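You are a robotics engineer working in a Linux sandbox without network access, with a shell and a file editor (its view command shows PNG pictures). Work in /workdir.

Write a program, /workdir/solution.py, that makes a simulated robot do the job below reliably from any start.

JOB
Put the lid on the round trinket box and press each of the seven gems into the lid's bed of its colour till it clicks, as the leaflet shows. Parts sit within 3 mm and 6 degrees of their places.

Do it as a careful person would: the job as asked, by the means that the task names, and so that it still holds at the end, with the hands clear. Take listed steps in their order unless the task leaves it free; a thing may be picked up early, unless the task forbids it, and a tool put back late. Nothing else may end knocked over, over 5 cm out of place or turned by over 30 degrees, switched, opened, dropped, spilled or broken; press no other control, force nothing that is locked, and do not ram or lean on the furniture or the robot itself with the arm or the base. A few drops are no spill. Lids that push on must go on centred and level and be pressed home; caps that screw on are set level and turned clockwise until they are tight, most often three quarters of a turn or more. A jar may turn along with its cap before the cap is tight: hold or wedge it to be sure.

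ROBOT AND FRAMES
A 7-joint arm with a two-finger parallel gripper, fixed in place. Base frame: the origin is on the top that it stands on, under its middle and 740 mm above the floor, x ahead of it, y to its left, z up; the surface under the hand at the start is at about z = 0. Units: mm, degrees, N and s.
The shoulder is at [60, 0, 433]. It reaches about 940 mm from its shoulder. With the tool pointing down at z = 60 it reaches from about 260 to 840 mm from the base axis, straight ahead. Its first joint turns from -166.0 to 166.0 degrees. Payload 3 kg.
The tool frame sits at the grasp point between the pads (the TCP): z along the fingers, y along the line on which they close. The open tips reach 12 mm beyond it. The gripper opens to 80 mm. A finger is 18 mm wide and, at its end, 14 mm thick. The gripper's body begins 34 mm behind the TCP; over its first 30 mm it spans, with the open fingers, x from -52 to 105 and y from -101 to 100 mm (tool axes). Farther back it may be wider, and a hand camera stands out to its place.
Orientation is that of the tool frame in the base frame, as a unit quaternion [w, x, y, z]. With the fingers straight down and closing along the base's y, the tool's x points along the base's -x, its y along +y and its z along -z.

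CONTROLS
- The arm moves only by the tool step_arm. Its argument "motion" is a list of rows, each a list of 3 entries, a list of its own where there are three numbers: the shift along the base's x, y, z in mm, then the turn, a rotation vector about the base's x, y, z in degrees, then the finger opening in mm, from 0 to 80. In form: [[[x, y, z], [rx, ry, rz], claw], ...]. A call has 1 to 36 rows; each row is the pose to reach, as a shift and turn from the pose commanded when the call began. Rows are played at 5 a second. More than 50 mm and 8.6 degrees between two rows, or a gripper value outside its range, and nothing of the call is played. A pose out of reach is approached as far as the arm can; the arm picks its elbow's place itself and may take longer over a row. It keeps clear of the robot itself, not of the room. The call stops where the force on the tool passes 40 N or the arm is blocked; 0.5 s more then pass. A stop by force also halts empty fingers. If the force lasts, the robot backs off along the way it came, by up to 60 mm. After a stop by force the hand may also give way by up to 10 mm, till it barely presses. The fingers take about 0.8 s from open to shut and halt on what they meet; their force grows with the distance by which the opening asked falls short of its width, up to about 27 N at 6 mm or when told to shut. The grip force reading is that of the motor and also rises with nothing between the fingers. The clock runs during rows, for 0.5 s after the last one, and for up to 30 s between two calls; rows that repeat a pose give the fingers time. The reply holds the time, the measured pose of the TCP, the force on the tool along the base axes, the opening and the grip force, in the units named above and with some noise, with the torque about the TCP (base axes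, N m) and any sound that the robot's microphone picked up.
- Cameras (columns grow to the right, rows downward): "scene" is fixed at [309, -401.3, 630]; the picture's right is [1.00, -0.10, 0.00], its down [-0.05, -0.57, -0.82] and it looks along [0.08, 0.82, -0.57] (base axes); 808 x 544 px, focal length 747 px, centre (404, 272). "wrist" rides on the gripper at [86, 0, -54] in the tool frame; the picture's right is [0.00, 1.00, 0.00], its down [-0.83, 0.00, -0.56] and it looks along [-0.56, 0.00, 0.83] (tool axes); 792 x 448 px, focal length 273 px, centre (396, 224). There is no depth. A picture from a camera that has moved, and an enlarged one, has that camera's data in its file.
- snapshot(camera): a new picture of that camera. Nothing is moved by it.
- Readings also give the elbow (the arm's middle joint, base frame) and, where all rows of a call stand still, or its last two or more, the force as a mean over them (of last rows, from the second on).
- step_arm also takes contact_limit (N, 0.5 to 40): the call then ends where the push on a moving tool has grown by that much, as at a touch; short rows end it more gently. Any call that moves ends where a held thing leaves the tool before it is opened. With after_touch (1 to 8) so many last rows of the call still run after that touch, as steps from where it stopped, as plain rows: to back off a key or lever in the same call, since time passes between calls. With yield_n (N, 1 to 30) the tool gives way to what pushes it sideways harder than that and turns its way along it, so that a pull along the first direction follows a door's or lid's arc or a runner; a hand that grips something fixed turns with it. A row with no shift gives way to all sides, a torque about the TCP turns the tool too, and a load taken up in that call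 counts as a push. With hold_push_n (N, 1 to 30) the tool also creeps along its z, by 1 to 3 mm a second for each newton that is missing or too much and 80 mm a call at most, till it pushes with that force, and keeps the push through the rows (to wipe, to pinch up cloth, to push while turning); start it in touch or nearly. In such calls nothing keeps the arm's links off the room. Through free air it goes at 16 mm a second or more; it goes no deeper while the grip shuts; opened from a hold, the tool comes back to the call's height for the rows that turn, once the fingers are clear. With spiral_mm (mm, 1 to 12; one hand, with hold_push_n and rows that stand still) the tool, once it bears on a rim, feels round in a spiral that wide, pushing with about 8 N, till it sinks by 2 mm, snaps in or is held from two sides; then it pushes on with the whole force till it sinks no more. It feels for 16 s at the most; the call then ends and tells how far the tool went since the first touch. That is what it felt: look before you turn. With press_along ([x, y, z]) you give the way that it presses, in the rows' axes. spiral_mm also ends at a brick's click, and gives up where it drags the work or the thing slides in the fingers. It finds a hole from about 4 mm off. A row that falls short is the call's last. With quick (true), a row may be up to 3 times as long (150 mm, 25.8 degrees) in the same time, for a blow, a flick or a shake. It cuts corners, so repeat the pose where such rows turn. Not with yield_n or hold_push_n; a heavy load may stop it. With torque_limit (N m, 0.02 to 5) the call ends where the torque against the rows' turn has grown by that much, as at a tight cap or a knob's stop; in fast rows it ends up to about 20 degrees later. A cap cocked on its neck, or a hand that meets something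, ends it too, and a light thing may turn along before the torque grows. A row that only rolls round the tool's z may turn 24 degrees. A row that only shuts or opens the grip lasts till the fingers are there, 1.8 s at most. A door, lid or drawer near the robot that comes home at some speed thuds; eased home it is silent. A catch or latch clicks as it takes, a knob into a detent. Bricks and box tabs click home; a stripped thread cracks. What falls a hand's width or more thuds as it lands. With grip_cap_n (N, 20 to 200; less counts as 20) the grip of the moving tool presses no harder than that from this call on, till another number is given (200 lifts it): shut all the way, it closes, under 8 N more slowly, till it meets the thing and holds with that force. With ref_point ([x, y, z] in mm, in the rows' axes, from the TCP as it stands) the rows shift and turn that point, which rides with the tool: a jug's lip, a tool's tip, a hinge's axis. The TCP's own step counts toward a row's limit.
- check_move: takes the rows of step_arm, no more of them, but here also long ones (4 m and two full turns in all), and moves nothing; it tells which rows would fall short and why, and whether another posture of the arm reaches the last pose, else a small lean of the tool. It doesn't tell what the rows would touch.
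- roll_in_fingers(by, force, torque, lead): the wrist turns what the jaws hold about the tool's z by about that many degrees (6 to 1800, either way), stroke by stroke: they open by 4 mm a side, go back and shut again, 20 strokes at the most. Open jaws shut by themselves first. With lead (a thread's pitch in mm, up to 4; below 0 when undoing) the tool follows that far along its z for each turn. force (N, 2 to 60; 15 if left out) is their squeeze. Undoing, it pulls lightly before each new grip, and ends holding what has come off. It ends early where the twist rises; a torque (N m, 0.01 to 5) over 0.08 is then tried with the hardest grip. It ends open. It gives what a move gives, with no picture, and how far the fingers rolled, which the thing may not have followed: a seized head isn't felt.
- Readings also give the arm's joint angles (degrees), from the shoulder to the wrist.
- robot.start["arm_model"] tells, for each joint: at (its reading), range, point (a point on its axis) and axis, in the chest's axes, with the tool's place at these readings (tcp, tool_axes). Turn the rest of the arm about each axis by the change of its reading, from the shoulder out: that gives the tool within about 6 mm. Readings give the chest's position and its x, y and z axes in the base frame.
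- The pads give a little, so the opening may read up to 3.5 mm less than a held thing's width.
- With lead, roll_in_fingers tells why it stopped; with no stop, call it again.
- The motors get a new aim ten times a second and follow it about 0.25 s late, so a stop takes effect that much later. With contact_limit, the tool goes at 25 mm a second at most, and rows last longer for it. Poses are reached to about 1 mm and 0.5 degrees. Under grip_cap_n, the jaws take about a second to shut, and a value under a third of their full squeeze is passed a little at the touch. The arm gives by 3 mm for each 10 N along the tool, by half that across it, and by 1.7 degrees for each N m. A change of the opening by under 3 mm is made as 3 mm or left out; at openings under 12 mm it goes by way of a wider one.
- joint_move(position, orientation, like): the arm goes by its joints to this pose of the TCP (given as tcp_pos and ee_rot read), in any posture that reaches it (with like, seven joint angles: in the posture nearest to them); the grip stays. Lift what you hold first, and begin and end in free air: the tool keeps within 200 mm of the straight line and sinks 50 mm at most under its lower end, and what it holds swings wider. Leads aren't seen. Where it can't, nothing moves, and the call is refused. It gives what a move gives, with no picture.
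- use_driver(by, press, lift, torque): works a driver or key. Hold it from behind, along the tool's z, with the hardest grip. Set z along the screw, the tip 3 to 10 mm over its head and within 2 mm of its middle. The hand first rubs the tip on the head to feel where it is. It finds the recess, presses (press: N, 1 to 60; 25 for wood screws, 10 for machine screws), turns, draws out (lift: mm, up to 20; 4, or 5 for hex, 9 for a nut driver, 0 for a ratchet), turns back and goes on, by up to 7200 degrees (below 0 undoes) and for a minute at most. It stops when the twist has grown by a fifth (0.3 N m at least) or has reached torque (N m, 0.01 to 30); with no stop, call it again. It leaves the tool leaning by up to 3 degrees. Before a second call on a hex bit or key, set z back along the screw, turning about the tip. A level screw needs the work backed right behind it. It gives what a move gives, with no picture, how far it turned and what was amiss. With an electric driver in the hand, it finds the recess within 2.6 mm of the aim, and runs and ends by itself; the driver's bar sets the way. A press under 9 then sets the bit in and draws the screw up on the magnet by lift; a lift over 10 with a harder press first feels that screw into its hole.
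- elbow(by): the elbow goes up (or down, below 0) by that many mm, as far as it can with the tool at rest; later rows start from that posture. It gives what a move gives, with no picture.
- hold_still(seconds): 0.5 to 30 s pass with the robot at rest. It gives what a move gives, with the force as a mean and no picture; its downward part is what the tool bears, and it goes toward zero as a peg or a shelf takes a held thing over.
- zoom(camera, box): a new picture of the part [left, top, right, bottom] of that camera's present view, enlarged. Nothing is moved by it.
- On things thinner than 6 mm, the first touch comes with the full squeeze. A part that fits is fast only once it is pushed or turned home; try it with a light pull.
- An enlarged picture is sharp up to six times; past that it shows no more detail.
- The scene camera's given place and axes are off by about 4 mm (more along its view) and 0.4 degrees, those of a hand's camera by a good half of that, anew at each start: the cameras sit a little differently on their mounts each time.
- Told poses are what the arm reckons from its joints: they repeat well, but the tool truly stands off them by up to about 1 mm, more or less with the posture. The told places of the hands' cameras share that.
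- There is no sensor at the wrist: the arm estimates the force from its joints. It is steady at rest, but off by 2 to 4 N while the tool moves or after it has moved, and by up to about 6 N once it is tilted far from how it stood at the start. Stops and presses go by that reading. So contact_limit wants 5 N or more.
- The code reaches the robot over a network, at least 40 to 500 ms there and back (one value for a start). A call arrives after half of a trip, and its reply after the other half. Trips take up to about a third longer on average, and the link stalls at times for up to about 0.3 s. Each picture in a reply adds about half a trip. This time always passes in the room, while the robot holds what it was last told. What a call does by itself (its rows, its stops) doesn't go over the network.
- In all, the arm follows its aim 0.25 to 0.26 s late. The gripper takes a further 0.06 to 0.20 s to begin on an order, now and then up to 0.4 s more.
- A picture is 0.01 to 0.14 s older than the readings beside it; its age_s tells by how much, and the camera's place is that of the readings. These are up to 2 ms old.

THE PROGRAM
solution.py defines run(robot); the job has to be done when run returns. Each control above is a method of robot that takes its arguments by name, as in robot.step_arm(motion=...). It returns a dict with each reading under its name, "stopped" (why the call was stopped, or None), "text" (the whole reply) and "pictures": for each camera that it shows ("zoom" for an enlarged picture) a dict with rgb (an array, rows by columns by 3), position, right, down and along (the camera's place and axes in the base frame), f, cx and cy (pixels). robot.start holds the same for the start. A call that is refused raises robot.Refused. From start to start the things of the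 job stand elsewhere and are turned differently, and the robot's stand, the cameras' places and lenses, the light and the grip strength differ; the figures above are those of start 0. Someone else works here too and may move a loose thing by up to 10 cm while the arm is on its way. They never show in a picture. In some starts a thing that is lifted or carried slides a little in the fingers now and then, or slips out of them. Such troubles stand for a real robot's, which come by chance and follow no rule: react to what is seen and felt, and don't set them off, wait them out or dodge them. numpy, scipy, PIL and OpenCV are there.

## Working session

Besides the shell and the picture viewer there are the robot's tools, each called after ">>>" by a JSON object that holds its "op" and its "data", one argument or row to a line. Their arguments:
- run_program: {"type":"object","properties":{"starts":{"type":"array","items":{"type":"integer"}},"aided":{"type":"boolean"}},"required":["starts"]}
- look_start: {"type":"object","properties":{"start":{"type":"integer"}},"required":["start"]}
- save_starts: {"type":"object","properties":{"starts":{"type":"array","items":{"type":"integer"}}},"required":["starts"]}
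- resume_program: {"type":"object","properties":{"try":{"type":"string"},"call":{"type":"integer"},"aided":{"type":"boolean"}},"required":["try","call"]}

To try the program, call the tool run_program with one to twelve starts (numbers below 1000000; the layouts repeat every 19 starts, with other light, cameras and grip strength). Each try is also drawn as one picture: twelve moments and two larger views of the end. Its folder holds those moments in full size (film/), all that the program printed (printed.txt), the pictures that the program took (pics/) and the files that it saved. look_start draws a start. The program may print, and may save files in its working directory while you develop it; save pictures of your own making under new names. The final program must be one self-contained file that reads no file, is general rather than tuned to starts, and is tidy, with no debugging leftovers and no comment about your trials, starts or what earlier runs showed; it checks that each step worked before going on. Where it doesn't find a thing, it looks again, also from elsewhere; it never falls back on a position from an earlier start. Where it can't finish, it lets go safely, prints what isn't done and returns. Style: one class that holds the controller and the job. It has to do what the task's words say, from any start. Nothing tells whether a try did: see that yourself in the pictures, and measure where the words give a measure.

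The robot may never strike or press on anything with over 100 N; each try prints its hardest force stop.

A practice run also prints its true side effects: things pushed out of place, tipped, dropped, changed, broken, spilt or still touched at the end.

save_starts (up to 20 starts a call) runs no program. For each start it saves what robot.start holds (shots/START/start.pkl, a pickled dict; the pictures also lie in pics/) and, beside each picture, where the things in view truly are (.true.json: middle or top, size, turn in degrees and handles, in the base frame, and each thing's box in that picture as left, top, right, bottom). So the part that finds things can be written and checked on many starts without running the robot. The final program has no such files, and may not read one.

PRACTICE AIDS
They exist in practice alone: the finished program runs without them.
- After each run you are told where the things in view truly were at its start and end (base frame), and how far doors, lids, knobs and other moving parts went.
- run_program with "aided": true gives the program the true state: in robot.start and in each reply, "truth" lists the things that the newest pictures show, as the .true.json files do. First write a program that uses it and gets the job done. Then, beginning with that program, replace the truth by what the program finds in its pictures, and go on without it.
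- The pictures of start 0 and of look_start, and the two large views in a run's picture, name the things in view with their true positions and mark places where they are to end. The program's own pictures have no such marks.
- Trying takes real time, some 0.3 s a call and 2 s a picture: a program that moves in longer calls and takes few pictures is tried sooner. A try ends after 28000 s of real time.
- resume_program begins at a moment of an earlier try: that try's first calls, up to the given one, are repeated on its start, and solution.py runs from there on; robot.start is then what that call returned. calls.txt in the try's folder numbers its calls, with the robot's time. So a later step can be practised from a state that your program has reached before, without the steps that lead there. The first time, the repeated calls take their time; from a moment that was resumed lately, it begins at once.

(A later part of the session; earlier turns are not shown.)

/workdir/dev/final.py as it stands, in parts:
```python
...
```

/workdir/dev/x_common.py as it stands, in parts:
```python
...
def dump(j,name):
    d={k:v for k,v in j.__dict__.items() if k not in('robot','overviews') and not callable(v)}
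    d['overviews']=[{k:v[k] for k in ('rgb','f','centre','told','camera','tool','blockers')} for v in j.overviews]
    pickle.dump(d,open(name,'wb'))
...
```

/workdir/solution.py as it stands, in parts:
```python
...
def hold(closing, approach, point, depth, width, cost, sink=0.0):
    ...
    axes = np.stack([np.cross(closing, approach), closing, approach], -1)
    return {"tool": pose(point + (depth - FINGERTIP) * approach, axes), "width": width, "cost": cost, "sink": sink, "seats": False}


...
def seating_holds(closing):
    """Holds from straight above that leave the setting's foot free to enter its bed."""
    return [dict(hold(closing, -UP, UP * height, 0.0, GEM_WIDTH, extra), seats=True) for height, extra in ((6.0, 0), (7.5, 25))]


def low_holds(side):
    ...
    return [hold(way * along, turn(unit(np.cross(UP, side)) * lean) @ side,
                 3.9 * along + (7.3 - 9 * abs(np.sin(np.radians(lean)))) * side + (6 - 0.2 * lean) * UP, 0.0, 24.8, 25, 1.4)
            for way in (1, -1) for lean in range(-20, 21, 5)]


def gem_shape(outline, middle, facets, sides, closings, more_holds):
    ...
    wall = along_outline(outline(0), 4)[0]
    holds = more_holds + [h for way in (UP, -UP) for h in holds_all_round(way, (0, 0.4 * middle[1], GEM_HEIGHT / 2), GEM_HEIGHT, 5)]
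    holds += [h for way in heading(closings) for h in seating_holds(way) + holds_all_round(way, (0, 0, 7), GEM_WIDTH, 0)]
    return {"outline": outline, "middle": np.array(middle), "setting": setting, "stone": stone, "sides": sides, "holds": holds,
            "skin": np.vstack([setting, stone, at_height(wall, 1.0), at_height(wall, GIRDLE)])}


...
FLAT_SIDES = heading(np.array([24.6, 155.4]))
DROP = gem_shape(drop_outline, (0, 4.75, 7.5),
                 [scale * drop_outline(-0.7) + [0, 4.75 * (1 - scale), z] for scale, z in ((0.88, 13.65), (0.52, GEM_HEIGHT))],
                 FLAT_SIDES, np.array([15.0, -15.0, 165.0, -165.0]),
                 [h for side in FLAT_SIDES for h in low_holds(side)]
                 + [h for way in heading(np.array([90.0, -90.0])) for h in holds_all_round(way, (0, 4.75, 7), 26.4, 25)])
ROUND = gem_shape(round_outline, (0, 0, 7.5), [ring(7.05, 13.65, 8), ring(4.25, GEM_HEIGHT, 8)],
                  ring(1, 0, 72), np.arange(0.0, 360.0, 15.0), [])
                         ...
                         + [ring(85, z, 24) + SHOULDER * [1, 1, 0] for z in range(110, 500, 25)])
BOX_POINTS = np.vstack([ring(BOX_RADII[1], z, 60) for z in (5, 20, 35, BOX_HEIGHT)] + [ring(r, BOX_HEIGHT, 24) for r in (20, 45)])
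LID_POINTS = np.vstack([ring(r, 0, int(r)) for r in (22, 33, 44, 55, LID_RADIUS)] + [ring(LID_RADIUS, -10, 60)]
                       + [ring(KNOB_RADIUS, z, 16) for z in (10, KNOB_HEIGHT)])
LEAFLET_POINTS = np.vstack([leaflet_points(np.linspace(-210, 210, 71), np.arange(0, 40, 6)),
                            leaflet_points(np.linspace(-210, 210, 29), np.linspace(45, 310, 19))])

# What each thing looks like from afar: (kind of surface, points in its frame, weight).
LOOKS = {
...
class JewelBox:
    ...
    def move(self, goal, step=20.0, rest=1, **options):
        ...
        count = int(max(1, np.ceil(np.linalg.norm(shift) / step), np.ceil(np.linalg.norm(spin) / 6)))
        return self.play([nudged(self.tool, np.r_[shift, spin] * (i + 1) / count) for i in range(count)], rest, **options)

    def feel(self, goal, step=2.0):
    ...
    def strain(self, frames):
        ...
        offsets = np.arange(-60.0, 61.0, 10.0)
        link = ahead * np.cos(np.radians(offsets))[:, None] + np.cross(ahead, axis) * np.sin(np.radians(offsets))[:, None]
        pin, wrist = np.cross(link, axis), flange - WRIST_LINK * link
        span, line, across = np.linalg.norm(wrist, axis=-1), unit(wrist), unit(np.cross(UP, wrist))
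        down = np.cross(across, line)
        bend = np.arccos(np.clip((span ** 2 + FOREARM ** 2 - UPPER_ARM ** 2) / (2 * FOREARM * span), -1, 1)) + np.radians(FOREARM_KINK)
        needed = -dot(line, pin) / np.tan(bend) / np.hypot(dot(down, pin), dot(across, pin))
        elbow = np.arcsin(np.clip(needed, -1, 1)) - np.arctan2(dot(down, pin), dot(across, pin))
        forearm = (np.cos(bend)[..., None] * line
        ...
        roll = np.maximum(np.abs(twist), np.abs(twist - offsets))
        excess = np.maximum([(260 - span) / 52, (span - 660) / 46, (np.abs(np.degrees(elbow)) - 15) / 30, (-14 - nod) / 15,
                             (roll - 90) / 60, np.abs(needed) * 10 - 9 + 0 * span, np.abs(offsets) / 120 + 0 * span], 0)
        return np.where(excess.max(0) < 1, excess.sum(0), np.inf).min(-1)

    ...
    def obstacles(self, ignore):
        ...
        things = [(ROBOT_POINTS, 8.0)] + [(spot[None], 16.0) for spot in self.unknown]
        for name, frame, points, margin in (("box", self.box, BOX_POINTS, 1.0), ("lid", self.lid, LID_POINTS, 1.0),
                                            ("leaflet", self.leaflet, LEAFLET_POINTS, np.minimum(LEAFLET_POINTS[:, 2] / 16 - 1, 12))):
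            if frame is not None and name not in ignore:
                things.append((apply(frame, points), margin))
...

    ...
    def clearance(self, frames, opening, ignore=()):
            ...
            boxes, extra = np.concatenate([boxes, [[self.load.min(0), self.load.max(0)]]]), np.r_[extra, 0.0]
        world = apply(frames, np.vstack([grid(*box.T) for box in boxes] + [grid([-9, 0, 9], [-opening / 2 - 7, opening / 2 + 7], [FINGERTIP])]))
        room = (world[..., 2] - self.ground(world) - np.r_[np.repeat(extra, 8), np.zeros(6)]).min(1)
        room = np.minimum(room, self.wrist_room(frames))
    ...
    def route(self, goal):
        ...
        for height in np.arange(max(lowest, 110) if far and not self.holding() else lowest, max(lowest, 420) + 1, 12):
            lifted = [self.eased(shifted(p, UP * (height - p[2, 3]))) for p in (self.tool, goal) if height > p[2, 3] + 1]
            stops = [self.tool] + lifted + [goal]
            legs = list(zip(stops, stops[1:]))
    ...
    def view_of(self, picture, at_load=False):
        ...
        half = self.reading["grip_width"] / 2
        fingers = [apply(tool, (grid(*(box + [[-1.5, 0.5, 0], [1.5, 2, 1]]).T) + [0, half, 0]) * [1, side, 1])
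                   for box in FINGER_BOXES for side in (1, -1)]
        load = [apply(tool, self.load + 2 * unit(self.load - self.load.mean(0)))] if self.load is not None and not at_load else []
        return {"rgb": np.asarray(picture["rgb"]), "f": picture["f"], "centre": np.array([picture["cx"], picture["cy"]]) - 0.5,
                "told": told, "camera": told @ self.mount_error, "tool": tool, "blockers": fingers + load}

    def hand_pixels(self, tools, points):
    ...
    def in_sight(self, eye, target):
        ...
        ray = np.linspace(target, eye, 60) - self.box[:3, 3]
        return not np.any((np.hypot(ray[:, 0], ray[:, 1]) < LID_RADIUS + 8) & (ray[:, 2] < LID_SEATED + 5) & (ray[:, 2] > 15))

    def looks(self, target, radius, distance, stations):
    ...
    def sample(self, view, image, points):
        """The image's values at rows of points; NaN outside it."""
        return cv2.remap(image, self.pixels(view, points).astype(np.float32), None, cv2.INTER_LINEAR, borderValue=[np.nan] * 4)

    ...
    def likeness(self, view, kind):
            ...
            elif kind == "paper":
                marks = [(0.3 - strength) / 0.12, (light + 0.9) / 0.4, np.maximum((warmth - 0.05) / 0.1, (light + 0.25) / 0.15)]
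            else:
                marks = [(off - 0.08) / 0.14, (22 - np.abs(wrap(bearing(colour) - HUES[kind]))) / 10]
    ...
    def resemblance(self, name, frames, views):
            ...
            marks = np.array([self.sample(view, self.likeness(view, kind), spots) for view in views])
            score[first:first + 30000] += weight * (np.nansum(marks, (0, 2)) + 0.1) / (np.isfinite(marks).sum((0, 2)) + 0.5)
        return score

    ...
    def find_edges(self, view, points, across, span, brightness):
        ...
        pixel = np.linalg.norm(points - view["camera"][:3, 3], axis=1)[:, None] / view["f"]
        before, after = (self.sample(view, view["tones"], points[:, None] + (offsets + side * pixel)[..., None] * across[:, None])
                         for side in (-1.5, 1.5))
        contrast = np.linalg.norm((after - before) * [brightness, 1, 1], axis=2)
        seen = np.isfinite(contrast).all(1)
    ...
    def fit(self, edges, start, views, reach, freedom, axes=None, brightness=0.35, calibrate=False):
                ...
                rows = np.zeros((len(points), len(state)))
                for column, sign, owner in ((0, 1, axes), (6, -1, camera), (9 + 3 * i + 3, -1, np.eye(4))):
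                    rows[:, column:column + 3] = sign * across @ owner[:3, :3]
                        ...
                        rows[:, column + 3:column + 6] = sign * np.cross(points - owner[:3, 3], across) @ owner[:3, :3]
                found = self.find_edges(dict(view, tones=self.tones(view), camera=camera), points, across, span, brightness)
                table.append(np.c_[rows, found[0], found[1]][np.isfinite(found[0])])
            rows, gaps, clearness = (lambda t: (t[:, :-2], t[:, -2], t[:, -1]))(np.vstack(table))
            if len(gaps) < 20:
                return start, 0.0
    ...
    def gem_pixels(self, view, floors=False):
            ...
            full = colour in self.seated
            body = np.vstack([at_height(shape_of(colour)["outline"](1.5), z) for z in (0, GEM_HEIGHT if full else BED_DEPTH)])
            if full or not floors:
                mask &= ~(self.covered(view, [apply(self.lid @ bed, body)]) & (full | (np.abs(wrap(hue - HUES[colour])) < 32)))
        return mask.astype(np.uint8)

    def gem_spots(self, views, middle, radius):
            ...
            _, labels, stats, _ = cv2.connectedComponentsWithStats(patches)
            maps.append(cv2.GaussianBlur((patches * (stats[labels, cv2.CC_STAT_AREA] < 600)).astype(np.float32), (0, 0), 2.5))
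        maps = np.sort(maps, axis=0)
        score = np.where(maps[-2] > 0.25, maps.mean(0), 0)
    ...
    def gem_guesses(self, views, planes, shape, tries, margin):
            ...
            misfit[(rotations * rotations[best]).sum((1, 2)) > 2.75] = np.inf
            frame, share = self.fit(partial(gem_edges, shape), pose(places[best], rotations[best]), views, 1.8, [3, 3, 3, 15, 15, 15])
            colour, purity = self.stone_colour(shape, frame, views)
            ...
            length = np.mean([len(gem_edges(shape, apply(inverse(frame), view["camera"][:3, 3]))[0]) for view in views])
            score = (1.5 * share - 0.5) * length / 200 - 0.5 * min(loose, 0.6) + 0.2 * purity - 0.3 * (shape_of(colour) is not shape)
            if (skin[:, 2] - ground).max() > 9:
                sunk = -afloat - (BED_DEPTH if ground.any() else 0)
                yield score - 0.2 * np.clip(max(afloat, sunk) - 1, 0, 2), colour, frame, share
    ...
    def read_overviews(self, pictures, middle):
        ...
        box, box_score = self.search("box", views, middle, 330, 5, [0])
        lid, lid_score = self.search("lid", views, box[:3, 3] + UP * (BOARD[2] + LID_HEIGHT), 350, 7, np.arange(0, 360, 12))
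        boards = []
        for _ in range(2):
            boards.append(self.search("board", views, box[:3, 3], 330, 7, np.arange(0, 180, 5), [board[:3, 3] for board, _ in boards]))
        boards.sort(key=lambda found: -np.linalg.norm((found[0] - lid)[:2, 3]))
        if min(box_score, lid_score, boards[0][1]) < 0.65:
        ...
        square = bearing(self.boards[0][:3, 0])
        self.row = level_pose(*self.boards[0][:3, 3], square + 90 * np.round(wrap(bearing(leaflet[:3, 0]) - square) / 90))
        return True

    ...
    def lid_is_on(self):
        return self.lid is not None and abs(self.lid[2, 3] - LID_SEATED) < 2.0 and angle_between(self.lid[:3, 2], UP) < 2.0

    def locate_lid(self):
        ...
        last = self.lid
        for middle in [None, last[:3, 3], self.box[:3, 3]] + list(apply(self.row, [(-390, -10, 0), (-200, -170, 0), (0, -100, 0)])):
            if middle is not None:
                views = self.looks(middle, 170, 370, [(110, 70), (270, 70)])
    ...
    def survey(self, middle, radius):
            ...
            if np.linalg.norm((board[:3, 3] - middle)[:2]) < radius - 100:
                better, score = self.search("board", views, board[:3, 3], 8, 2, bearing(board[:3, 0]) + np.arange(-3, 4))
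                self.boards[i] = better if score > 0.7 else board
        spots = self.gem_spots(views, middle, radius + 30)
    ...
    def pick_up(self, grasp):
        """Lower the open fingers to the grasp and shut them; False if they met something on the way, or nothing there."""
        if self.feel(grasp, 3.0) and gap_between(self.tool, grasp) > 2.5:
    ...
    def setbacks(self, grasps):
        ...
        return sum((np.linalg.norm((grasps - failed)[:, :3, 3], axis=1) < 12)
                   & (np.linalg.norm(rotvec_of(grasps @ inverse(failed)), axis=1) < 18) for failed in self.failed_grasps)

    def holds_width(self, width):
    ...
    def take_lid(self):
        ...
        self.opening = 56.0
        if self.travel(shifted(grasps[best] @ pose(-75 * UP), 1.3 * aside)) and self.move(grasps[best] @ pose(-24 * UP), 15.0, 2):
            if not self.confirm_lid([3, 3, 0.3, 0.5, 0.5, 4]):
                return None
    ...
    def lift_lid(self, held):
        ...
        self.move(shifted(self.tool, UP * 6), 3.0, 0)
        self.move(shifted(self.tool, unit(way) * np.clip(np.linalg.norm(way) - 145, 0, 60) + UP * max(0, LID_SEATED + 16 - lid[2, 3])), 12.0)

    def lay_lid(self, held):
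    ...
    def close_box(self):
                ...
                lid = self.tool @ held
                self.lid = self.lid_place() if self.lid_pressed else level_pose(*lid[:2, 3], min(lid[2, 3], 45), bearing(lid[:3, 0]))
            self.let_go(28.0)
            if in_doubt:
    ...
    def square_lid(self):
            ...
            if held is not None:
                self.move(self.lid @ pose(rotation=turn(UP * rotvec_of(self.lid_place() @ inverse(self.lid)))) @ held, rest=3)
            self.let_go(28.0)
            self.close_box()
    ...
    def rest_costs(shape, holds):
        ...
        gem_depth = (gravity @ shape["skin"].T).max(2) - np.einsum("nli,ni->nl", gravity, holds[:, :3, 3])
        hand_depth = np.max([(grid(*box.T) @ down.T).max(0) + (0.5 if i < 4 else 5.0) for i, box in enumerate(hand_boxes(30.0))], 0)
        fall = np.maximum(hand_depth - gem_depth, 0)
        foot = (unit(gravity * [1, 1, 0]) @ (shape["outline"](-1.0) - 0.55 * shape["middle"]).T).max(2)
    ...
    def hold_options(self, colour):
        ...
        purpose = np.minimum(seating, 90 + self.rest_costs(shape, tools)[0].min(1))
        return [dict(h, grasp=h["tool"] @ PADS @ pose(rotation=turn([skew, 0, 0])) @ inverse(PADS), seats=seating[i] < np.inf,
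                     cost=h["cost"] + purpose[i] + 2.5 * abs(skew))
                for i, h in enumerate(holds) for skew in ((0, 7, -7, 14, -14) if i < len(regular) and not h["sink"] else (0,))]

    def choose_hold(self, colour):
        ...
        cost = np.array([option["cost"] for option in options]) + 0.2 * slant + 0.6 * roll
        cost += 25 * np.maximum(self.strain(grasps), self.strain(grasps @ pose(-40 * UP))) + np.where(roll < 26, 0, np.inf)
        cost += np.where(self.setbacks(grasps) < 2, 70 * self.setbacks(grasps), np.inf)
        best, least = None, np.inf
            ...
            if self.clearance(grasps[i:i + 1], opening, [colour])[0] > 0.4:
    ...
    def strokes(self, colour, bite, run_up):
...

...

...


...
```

```bash
cd /workdir; cp solution.py /tmp/before.py; cat > /tmp/tidy.py <<'E'
import glob
F=sorted(glob.glob('/workdir/dev/p[0-9]*_*.py'))
def sub(a,b):
    hit=[f for f in F if a in open(f).read()]
    assert len(hit)==1 and open(hit[0]).read().count(a)==1,(a,hit)
    s=open(hit[0]).read(); open(hit[0],'w').write(s.replace(a,b))
sub('''axes), "width": width, "cost": cost, "sink": sink, "seats": False}''','''axes),
            "width": width, "cost": cost, "sink": sink, "seats": False}''')
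sub('''GEM_WIDTH, extra), seats=True) for height''','''GEM_WIDTH, extra), seats=True)
            for height''')
sub('''(6 - 0.2 * lean) * UP, 0.0, 24.8, 25, 1.4)''','''(6 - 0.2 * lean) * UP,
                 0.0, 24.8, 25, 1.4)''')
sub('''    holds = more_holds + [h for way in (UP, -UP) for h in holds_all_round(way, (0, 0.4 * middle[1], GEM_HEIGHT / 2), GEM_HEIGHT, 5)]
    holds += [h for way in heading(closings) for h in seating_holds(way) + holds_all_round(way, (0, 0, 7), GEM_WIDTH, 0)]
    return {"outline": outline, "middle": np.array(middle), "setting": setting, "stone": stone, "sides": sides, "holds": holds,
            "skin":''','''    holds = list(more_holds)
    for way in (UP, -UP):
        holds += holds_all_round(way, (0, 0.4 * middle[1], GEM_HEIGHT / 2), GEM_HEIGHT, 5)
    for way in heading(closings):
        holds += seating_holds(way) + holds_all_round(way, (0, 0, 7), GEM_WIDTH, 0)
    return {"outline": outline, "middle": np.array(middle), "setting": setting, "stone": stone, "sides": sides,
            "holds": holds, "skin":''')
sub('''DROP = gem_shape(drop_outline, (0, 4.75, 7.5),
                 [scale * drop_outline(-0.7) + [0, 4.75 * (1 - scale), z] for scale, z in ((0.88, 13.65), (0.52, GEM_HEIGHT))],
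                 FLAT_SIDES, np.array([15.0, -15.0, 165.0, -165.0]),
                 [h for side in FLAT_SIDES for h in low_holds(side)]
                 + [h for way in heading(np.array([90.0, -90.0])) for h in holds_all_round(way, (0, 4.75, 7), 26.4, 25)])
''','''DROP_FACETS = [scale * drop_outline(-0.7) + [0, 4.75 * (1 - scale), z]
               for scale, z in ((0.88, 13.65), (0.52, GEM_HEIGHT))]
END_HOLDS = ([h for side in FLAT_SIDES for h in low_holds(side)]
             + [h for way in heading(np.array([90.0, -90.0])) for h in holds_all_round(way, (0, 4.75, 7), 26.4, 25)])
DROP = gem_shape(drop_outline, (0, 4.75, 7.5), DROP_FACETS, FLAT_SIDES, np.array([15, -15, 165, -165]), END_HOLDS)
''')
sub('''(5, 20, 35, BOX_HEIGHT)] + [ring''','''(5, 20, 35, BOX_HEIGHT)]
                       + [ring''')
sub('''        return self.play([nudged(self.tool, np.r_[shift, spin] * (i + 1) / count) for i in range(count)], rest, **options)
''','''        poses = [nudged(self.tool, np.r_[shift, spin] * (i + 1) / count) for i in range(count)]
        return self.play(poses, rest, **options)
''')
sub('''        link = ahead * np.cos(np.radians(offsets))[:, None] + np.cross(ahead, axis) * np.sin(np.radians(offsets))[:, None]
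''','''        link = ahead * heading(offsets)[:, :1] + np.cross(ahead, axis) * heading(offsets)[:, 1:2]
''')
sub('''        bend = np.arccos(np.clip((span ** 2 + FOREARM ** 2 - UPPER_ARM ** 2) / (2 * FOREARM * span), -1, 1)) + np.radians(FOREARM_KINK)
''','''        bend = np.arccos(np.clip((span ** 2 + FOREARM ** 2 - UPPER_ARM ** 2) / (2 * FOREARM * span), -1, 1))
        bend += np.radians(FOREARM_KINK)
''')
sub('''        excess = np.maximum([(260 - span) / 52, (span - 660) / 46, (np.abs(np.degrees(elbow)) - 15) / 30, (-14 - nod) / 15,
                             (roll - 90) / 60, np.abs(needed) * 10 - 9 + 0 * span, np.abs(offsets) / 120 + 0 * span], 0)
''','''        excess = np.maximum(np.broadcast_arrays(
            (260 - span) / 52, (span - 660) / 46, (np.abs(np.degrees(elbow)) - 15) / 30, (-14 - nod) / 15,
            (roll - 90) / 60, np.abs(needed) * 10 - 9, np.abs(offsets) / 120), 0)
''')
sub('''        for name, frame, points, margin in (("box", self.box, BOX_POINTS, 1.0), ("lid", self.lid, LID_POINTS, 1.0),
                                            ("leaflet", self.leaflet, LEAFLET_POINTS, np.minimum(LEAFLET_POINTS[:, 2] / 16 - 1, 12))):
''','''        for name, frame, points, margin in (("box", self.box, BOX_POINTS, 1.0), ("lid", self.lid, LID_POINTS, 1.0),
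                                            ("leaflet", self.leaflet, LEAFLET_POINTS, LEAFLET_MARGINS)):
''')
sub('''np.linspace(45, 310, 19))])
''','''np.linspace(45, 310, 19))])
LEAFLET_MARGINS = np.minimum(LEAFLET_POINTS[:, 2] / 16 - 1, 12)
''')
sub('''        world = apply(frames, np.vstack([grid(*box.T) for box in boxes] + [grid([-9, 0, 9], [-opening / 2 - 7, opening / 2 + 7], [FINGERTIP])]))
''','''        tips = grid([-9, 0, 9], [-opening / 2 - 7, opening / 2 + 7], [FINGERTIP])
        world = apply(frames, np.vstack([grid(*box.T) for box in boxes] + [tips]))
''')
sub('''UP * (height - p[2, 3]))) for p in (self.tool, goal) if''','''UP * (height - p[2, 3])))
                      for p in (self.tool, goal) if''')
sub('''        load = [apply(tool, self.load + 2 * unit(self.load - self.load.mean(0)))] if self.load is not None and not at_load else []
        return {"rgb": np.asarray(picture["rgb"]), "f": picture["f"], "centre": np.array([picture["cx"], picture["cy"]]) - 0.5,
                "told": told, "camera": told @ self.mount_error, "tool": tool, "blockers": fingers + load}
''','''        if self.load is not None and not at_load:
            blockers.append(apply(tool, self.load + 2 * unit(self.load - self.load.mean(0))))
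        return {"rgb": np.asarray(picture["rgb"]), "camera": told @ self.mount_error, "tool": tool,
                "f": picture["f"], "centre": np.array([picture["cx"], picture["cy"]]) - 0.5, "blockers": blockers}
''')
sub('''        fingers = [apply(tool, (grid(*(box + [[-1.5, 0.5, 0], [1.5, 2, 1]]).T) + [0, half, 0]) * [1, side, 1])
                   for box''','''        blockers = [apply(tool, (grid(*(box + [[-1.5, 0.5, 0], [1.5, 2, 1]]).T) + [0, half, 0]) * [1, side, 1])
                    for box''')
sub('''        return not np.any((np.hypot(ray[:, 0], ray[:, 1]) < LID_RADIUS + 8) & (ray[:, 2] < LID_SEATED + 5) & (ray[:, 2] > 15))
''','''        over_box = np.hypot(ray[:, 0], ray[:, 1]) < LID_RADIUS + 8
        return not np.any(over_box & (ray[:, 2] < LID_SEATED + 5) & (ray[:, 2] > 15))
''')
sub('''        return cv2.remap(image, self.pixels(view, points).astype(np.float32), None,''','''        pixels = self.pixels(view, points).astype(np.float32)
        return cv2.remap(image, pixels, None,''')
sub('''(light + 0.9) / 0.4, np.maximum''','''(light + 0.9) / 0.4,
                         np.maximum''')
sub('''            score[first:first + 30000] += weight * (np.nansum(marks, (0, 2)) + 0.1) / (np.isfinite(marks).sum((0, 2)) + 0.5)
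''','''            seen = np.isfinite(marks).sum((0, 2))
            score[first:first + 30000] += weight * (np.nansum(marks, (0, 2)) + 0.1) / (seen + 0.5)
''')
sub('''        before, after = (self.sample(view, view["tones"], points[:, None] + (offsets + side * pixel)[..., None] * across[:, None])
                         for side in (-1.5, 1.5))
''','''        lines = (points[:, None] + (offsets + side * pixel)[..., None] * across[:, None] for side in (-1.5, 1.5))
        before, after = (self.sample(view, view["tones"], line) for line in lines)
''')
sub('''                found = self.find_edges(dict(view, tones=self.tones(view), camera=camera), points, across, span, brightness)
                table.append(np.c_[rows, found[0], found[1]][np.isfinite(found[0])])
            rows, gaps, clearness = (lambda t: (t[:, :-2], t[:, -2], t[:, -1]))(np.vstack(table))
''','''                corrected = dict(view, tones=self.tones(view), camera=camera)
                gaps, clearness = self.find_edges(corrected, points, across, span, brightness)
                table.append(np.c_[rows, gaps, clearness][np.isfinite(gaps)])
            table = np.vstack(table)
            rows, gaps, clearness = table[:, :-2], table[:, -2], table[:, -1]
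''')
sub("(9 + 3 * i + 3, -1, np.eye(4))","(12 + 3 * i, -1, np.eye(4))")
sub('''            body = np.vstack([at_height(shape_of(colour)["outline"](1.5), z) for z in (0, GEM_HEIGHT if full else BED_DEPTH)])
            if full or not floors:
                mask &= ~(self.covered(view, [apply(self.lid @ bed, body)]) & (full | (np.abs(wrap(hue - HUES[colour])) < 32)))
''','''            outline = shape_of(colour)["outline"](1.5)
            body = apply(self.lid @ bed, np.vstack([outline, outline + UP * (GEM_HEIGHT if full else BED_DEPTH)]))
            if full or not floors:
                mask &= ~(self.covered(view, [body]) & (full | (np.abs(wrap(hue - HUES[colour])) < 32)))
''')
sub('''            maps.append(cv2.GaussianBlur((patches * (stats[labels, cv2.CC_STAT_AREA] < 600)).astype(np.float32), (0, 0), 2.5))
''','''            small = patches * (stats[labels, cv2.CC_STAT_AREA] < 600)
            maps.append(cv2.GaussianBlur(small.astype(np.float32), (0, 0), 2.5))
''')
sub('''            frame, share = self.fit(partial(gem_edges, shape), pose(places[best], rotations[best]), views, 1.8,''','''            start = pose(places[best], rotations[best])
            frame, share = self.fit(partial(gem_edges, shape), start, views, 1.8,''')
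sub('''+ 0.2 * purity - 0.3 * (shape_of(colour) is not shape)
''','''+ 0.2 * purity
            score -= 0.3 * (shape_of(colour) is not shape)
''')
sub('''        lid, lid_score = self.search("lid", views, box[:3, 3] + UP * (BOARD[2] + LID_HEIGHT), 350, 7, np.arange(0, 360, 12))
''','''        lid_level = box[:3, 3] + UP * (BOARD[2] + LID_HEIGHT)
        lid, lid_score = self.search("lid", views, lid_level, 350, 7, np.arange(0, 360, 12))
''')
sub('''            boards.append(self.search("board", views, box[:3, 3], 330, 7, np.arange(0, 180, 5), [board[:3, 3] for board, _ in boards]))
''','''            taken = [board[:3, 3] for board, _ in boards]
            boards.append(self.search("board", views, box[:3, 3], 330, 7, np.arange(0, 180, 5), taken))
''')
sub('''        self.row = level_pose(*self.boards[0][:3, 3], square + 90 * np.round(wrap(bearing(leaflet[:3, 0]) - square) / 90))
''','''        square += 90 * np.round(wrap(bearing(leaflet[:3, 0]) - square) / 90)
        self.row = level_pose(*self.boards[0][:3, 3], square)
''')
sub('''        return self.lid is not None and abs(self.lid[2, 3] - LID_SEATED) < 2.0 and angle_between(self.lid[:3, 2], UP) < 2.0
''','''        return (self.lid is not None and abs(self.lid[2, 3] - LID_SEATED) < 2.0
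                and angle_between(self.lid[:3, 2], UP) < 2.0)
''')
sub('''        for middle in [None, last[:3, 3], self.box[:3, 3]] + list(apply(self.row, [(-390, -10, 0), (-200, -170, 0), (0, -100, 0)])):
''','''        afield = apply(self.row, [(-390, -10, 0), (-200, -170, 0), (0, -100, 0)])
        for middle in [None, last[:3, 3], self.box[:3, 3], *afield]:
''')
sub('''                better, score = self.search("board", views, board[:3, 3], 8, 2, bearing(board[:3, 0]) + np.arange(-3, 4))
''','''                yaws = bearing(board[:3, 0]) + np.arange(-3, 4)
                better, score = self.search("board", views, board[:3, 3], 8, 2, yaws)
''')
sub('''"""Lower the open fingers to the grasp and shut them; False if they met something on the way, or nothing there."""''','''"""Lower the open fingers to the grasp and shut them; False if they met something first, or hold nothing."""''')
sub('''axis=1) < 18) for failed''','''axis=1) < 18)
                   for failed''')
sub('''        if self.travel(shifted(grasps[best] @ pose(-75 * UP), 1.3 * aside)) and self.move(grasps[best] @ pose(-24 * UP), 15.0, 2):
''','''        above = shifted(grasps[best] @ pose(-75 * UP), 1.3 * aside)
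        if self.travel(above) and self.move(grasps[best] @ pose(-24 * UP), 15.0, 2):
''')
sub('''        self.move(shifted(self.tool, unit(way) * np.clip(np.linalg.norm(way) - 145, 0, 60) + UP * max(0, LID_SEATED + 16 - lid[2, 3])), 12.0)
''','''        nearer = unit(way) * np.clip(np.linalg.norm(way) - 145, 0, 60)
        self.move(shifted(self.tool, nearer + UP * max(0, LID_SEATED + 16 - lid[2, 3])), 12.0)
''')
sub('''                self.lid = self.lid_place() if self.lid_pressed else level_pose(*lid[:2, 3], min(lid[2, 3], 45), bearing(lid[:3, 0]))
''','''                below = level_pose(*lid[:2, 3], min(lid[2, 3], 45), bearing(lid[:3, 0]))
                self.lid = self.lid_place() if self.lid_pressed else below
''')
sub('''                self.move(self.lid @ pose(rotation=turn(UP * rotvec_of(self.lid_place() @ inverse(self.lid)))) @ held, rest=3)
''','''                askew = UP * rotvec_of(self.lid_place() @ inverse(self.lid))
                self.move(self.lid @ pose(rotation=turn(askew)) @ held, rest=3)
''')
sub('''(0.5 if i < 4 else 5.0) for i, box''','''(0.5 if i < 4 else 5.0)
                             for i, box''')
sub('''        return [dict(h, grasp=h["tool"] @ PADS @ pose(rotation=turn([skew, 0, 0])) @ inverse(PADS), seats=seating[i] < np.inf,
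                     cost=h["cost"] + purpose[i] + 2.5 * abs(skew))
                for i, h in enumerate(holds) for skew in''','''        return [dict(h, grasp=h["tool"] @ PADS @ pose(rotation=turn([skew, 0, 0])) @ inverse(PADS),
                     seats=seating[i] < np.inf, cost=h["cost"] + purpose[i] + 2.5 * abs(skew))
                for i, h in enumerate(holds)
                for skew in''')
sub('''self.strain(grasps @ pose(-40 * UP))) + np.where(roll < 26, 0, np.inf)
        cost += np.where(self.setbacks(grasps) < 2, 70''','''self.strain(grasps @ pose(-40 * UP)))
        cost += np.where((roll < 26) & (self.setbacks(grasps) < 2), 70''')
sub('''[0, 6, 14, 26, 40], UP)), shifted''','''[0, 6, 14, 26, 40], UP)),
                                      shifted''')
sub('''            room = np.min([self.clearance(starts, 0, [] if run_up else [colour])]
                          + [self.clearance(part, 0, [colour]) for part in (ends, (starts + ends) / 2, shifted(starts, 20 * UP))], 0)
''','''            room = self.clearance(starts, 0, [] if run_up else [colour])
            for part in (ends, (starts + ends) / 2, shifted(starts, 20 * UP)):
                room = np.minimum(room, self.clearance(part, 0, [colour]))
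''')
sub('''        bare = np.nanmean([self.sample(view, self.likeness(view, "wood"), spots[:, None] + ring(60, 0, 12)) for view in self.overviews]
                          + [np.full((len(spots), 12), 0.5)], (0, 2))
        score = np.minimum(gap, 135) + 150 * bare - 0.3 * np.abs(np.linalg.norm((spots - SHOULDER)[:, :2], axis=1) - 530)
        return spots[np.argsort(-score)]
''','''        wood = [self.sample(view, self.likeness(view, "wood"), spots[:, None] + ring(60, 0, 12))
                for view in self.overviews]
        bare = np.nanmean(wood + [np.full((len(spots), 12), 0.5)], (0, 2))
        reach = np.linalg.norm((spots - SHOULDER)[:, :2], axis=1)
        score = np.minimum(gap, 135) + 150 * bare - 0.3 * np.abs(reach - 530)
        return spots[np.argsort(-score)]
''')
sub('''            cost = 0.5 * awkward + 60 * self.strain(ends) + 10 * np.maximum(12 - self.clearance(shifted(ends, UP * 14), 36), 0)
''','''            room = self.clearance(shifted(ends, UP * 14), 36)
            cost = 0.5 * awkward + 60 * self.strain(ends) + 10 * np.maximum(12 - room, 0)
''')
sub('''        return np.hypot(*apply(off, shape_of(colour)["middle"])[:2] - shape_of(colour)["middle"][:2]) < 2 and off[2, 3] < BED_DEPTH and askew < 10
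''','''        middle = shape_of(colour)["middle"]
        return np.linalg.norm((apply(off, middle) - middle)[:2]) < 2 and off[2, 3] < BED_DEPTH and askew < 10
''')
sub('''        frame, share = max((self.fit(partial(seated_edges, colour), shifted(bed, UP * z), views, 1.5, [1, 1, 2, 1, 1, 1])
                            for z in (0, 2)), key=lambda f: f[1])
''','''        fits = [self.fit(partial(seated_edges, colour), shifted(bed, UP * z), views, 1.5, [1, 1, 2, 1, 1, 1])
                for z in (0, 2)]
        frame, share = max(fits, key=lambda f: f[1])
''')
sub('''        print("Not done: " + "; ".join(undone) + "." if undone else "The lid is on and all seven gems are in their beds.")
''','''        print(f"Not done: {'; '.join(undone)}." if undone else "The lid is on and all seven gems are in their beds.")
''')
E
python /tmp/tidy.py && sed -i "s/'centre','told','camera'/'centre','camera'/" dev/x_common.py && python dev/final.py; awk 'length>120{print FNR": "$0}' solution.py; grep -n '"told"' solution.py
python - <<'E'
import ast,builtins
src=open('/workdir/solution.py').read(); t=ast.parse(src)
# unused locals
for f in ast.walk(t):
    if isinstance(f,ast.FunctionDef):
        st={n.id for n in ast.walk(f) if isinstance(n,ast.Name) and isinstance(n.ctx,ast.Store)}|{a.arg for a in f.args.args}
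        ld={n.id for n in ast.walk(f) if isinstance(n,ast.Name) and isinstance(n.ctx,ast.Load)}
        u=st-ld-{'_','self'}
        if u: print(f.name,u)
names={n.id for n in ast.walk(t) if isinstance(n,ast.Name) and isinstance(n.ctx,ast.Load)}|{n.attr for n in ast.walk(t) if isinstance(n,ast.Attribute) and isinstance(n.ctx,ast.Load)}
for n in ast.walk(t):
    if isinstance(n,ast.FunctionDef) and n.name not in names: print('unused def',n.name)
for n in t.body:
    if isinstance(n,ast.Assign):
        for x in ast.walk(n):
            if isinstance(x,ast.Name) and isinstance(x.ctx,ast.Store) and x.id not in names: print('unused',x.id)
for n in ast.walk(t):
    if isinstance(n,ast.Attribute) and isinstance(n.ctx,ast.Store) and n.attr not in names: print('unused attr',n.attr)
A={};B={}
exec(open('/tmp/before.py').read(),A); exec(src,B)
import numpy as np
for s in('DROP','ROUND'):
    print(len(A[s]['holds']),len(B[s]['holds']),max(np.abs(a['tool']-b['tool']).max() for a,b in zip(A[s]['holds'],B[s]['holds'])),np.abs(A[s]['skin']-B[s]['skin']).max())
rng=np.random.default_rng(0); fr=A['pose'](rng.uniform([200,-600,0],[700,600,300],(500,3)),A['tool_axes'](*rng.uniform([0,-20,-20],[360,40,20],(500,3)).T))
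a,b=(X['JewelBox'].__new__(X['JewelBox']).strain(fr) for X in(A,B)); print(np.allclose(a,b),np.isfinite(a).mean())
E
```

```text
box_edges {'eye'}
unused def __init__
620 620 0.0 0.0
1920 1920 0.0 0.0
True 0.752
```

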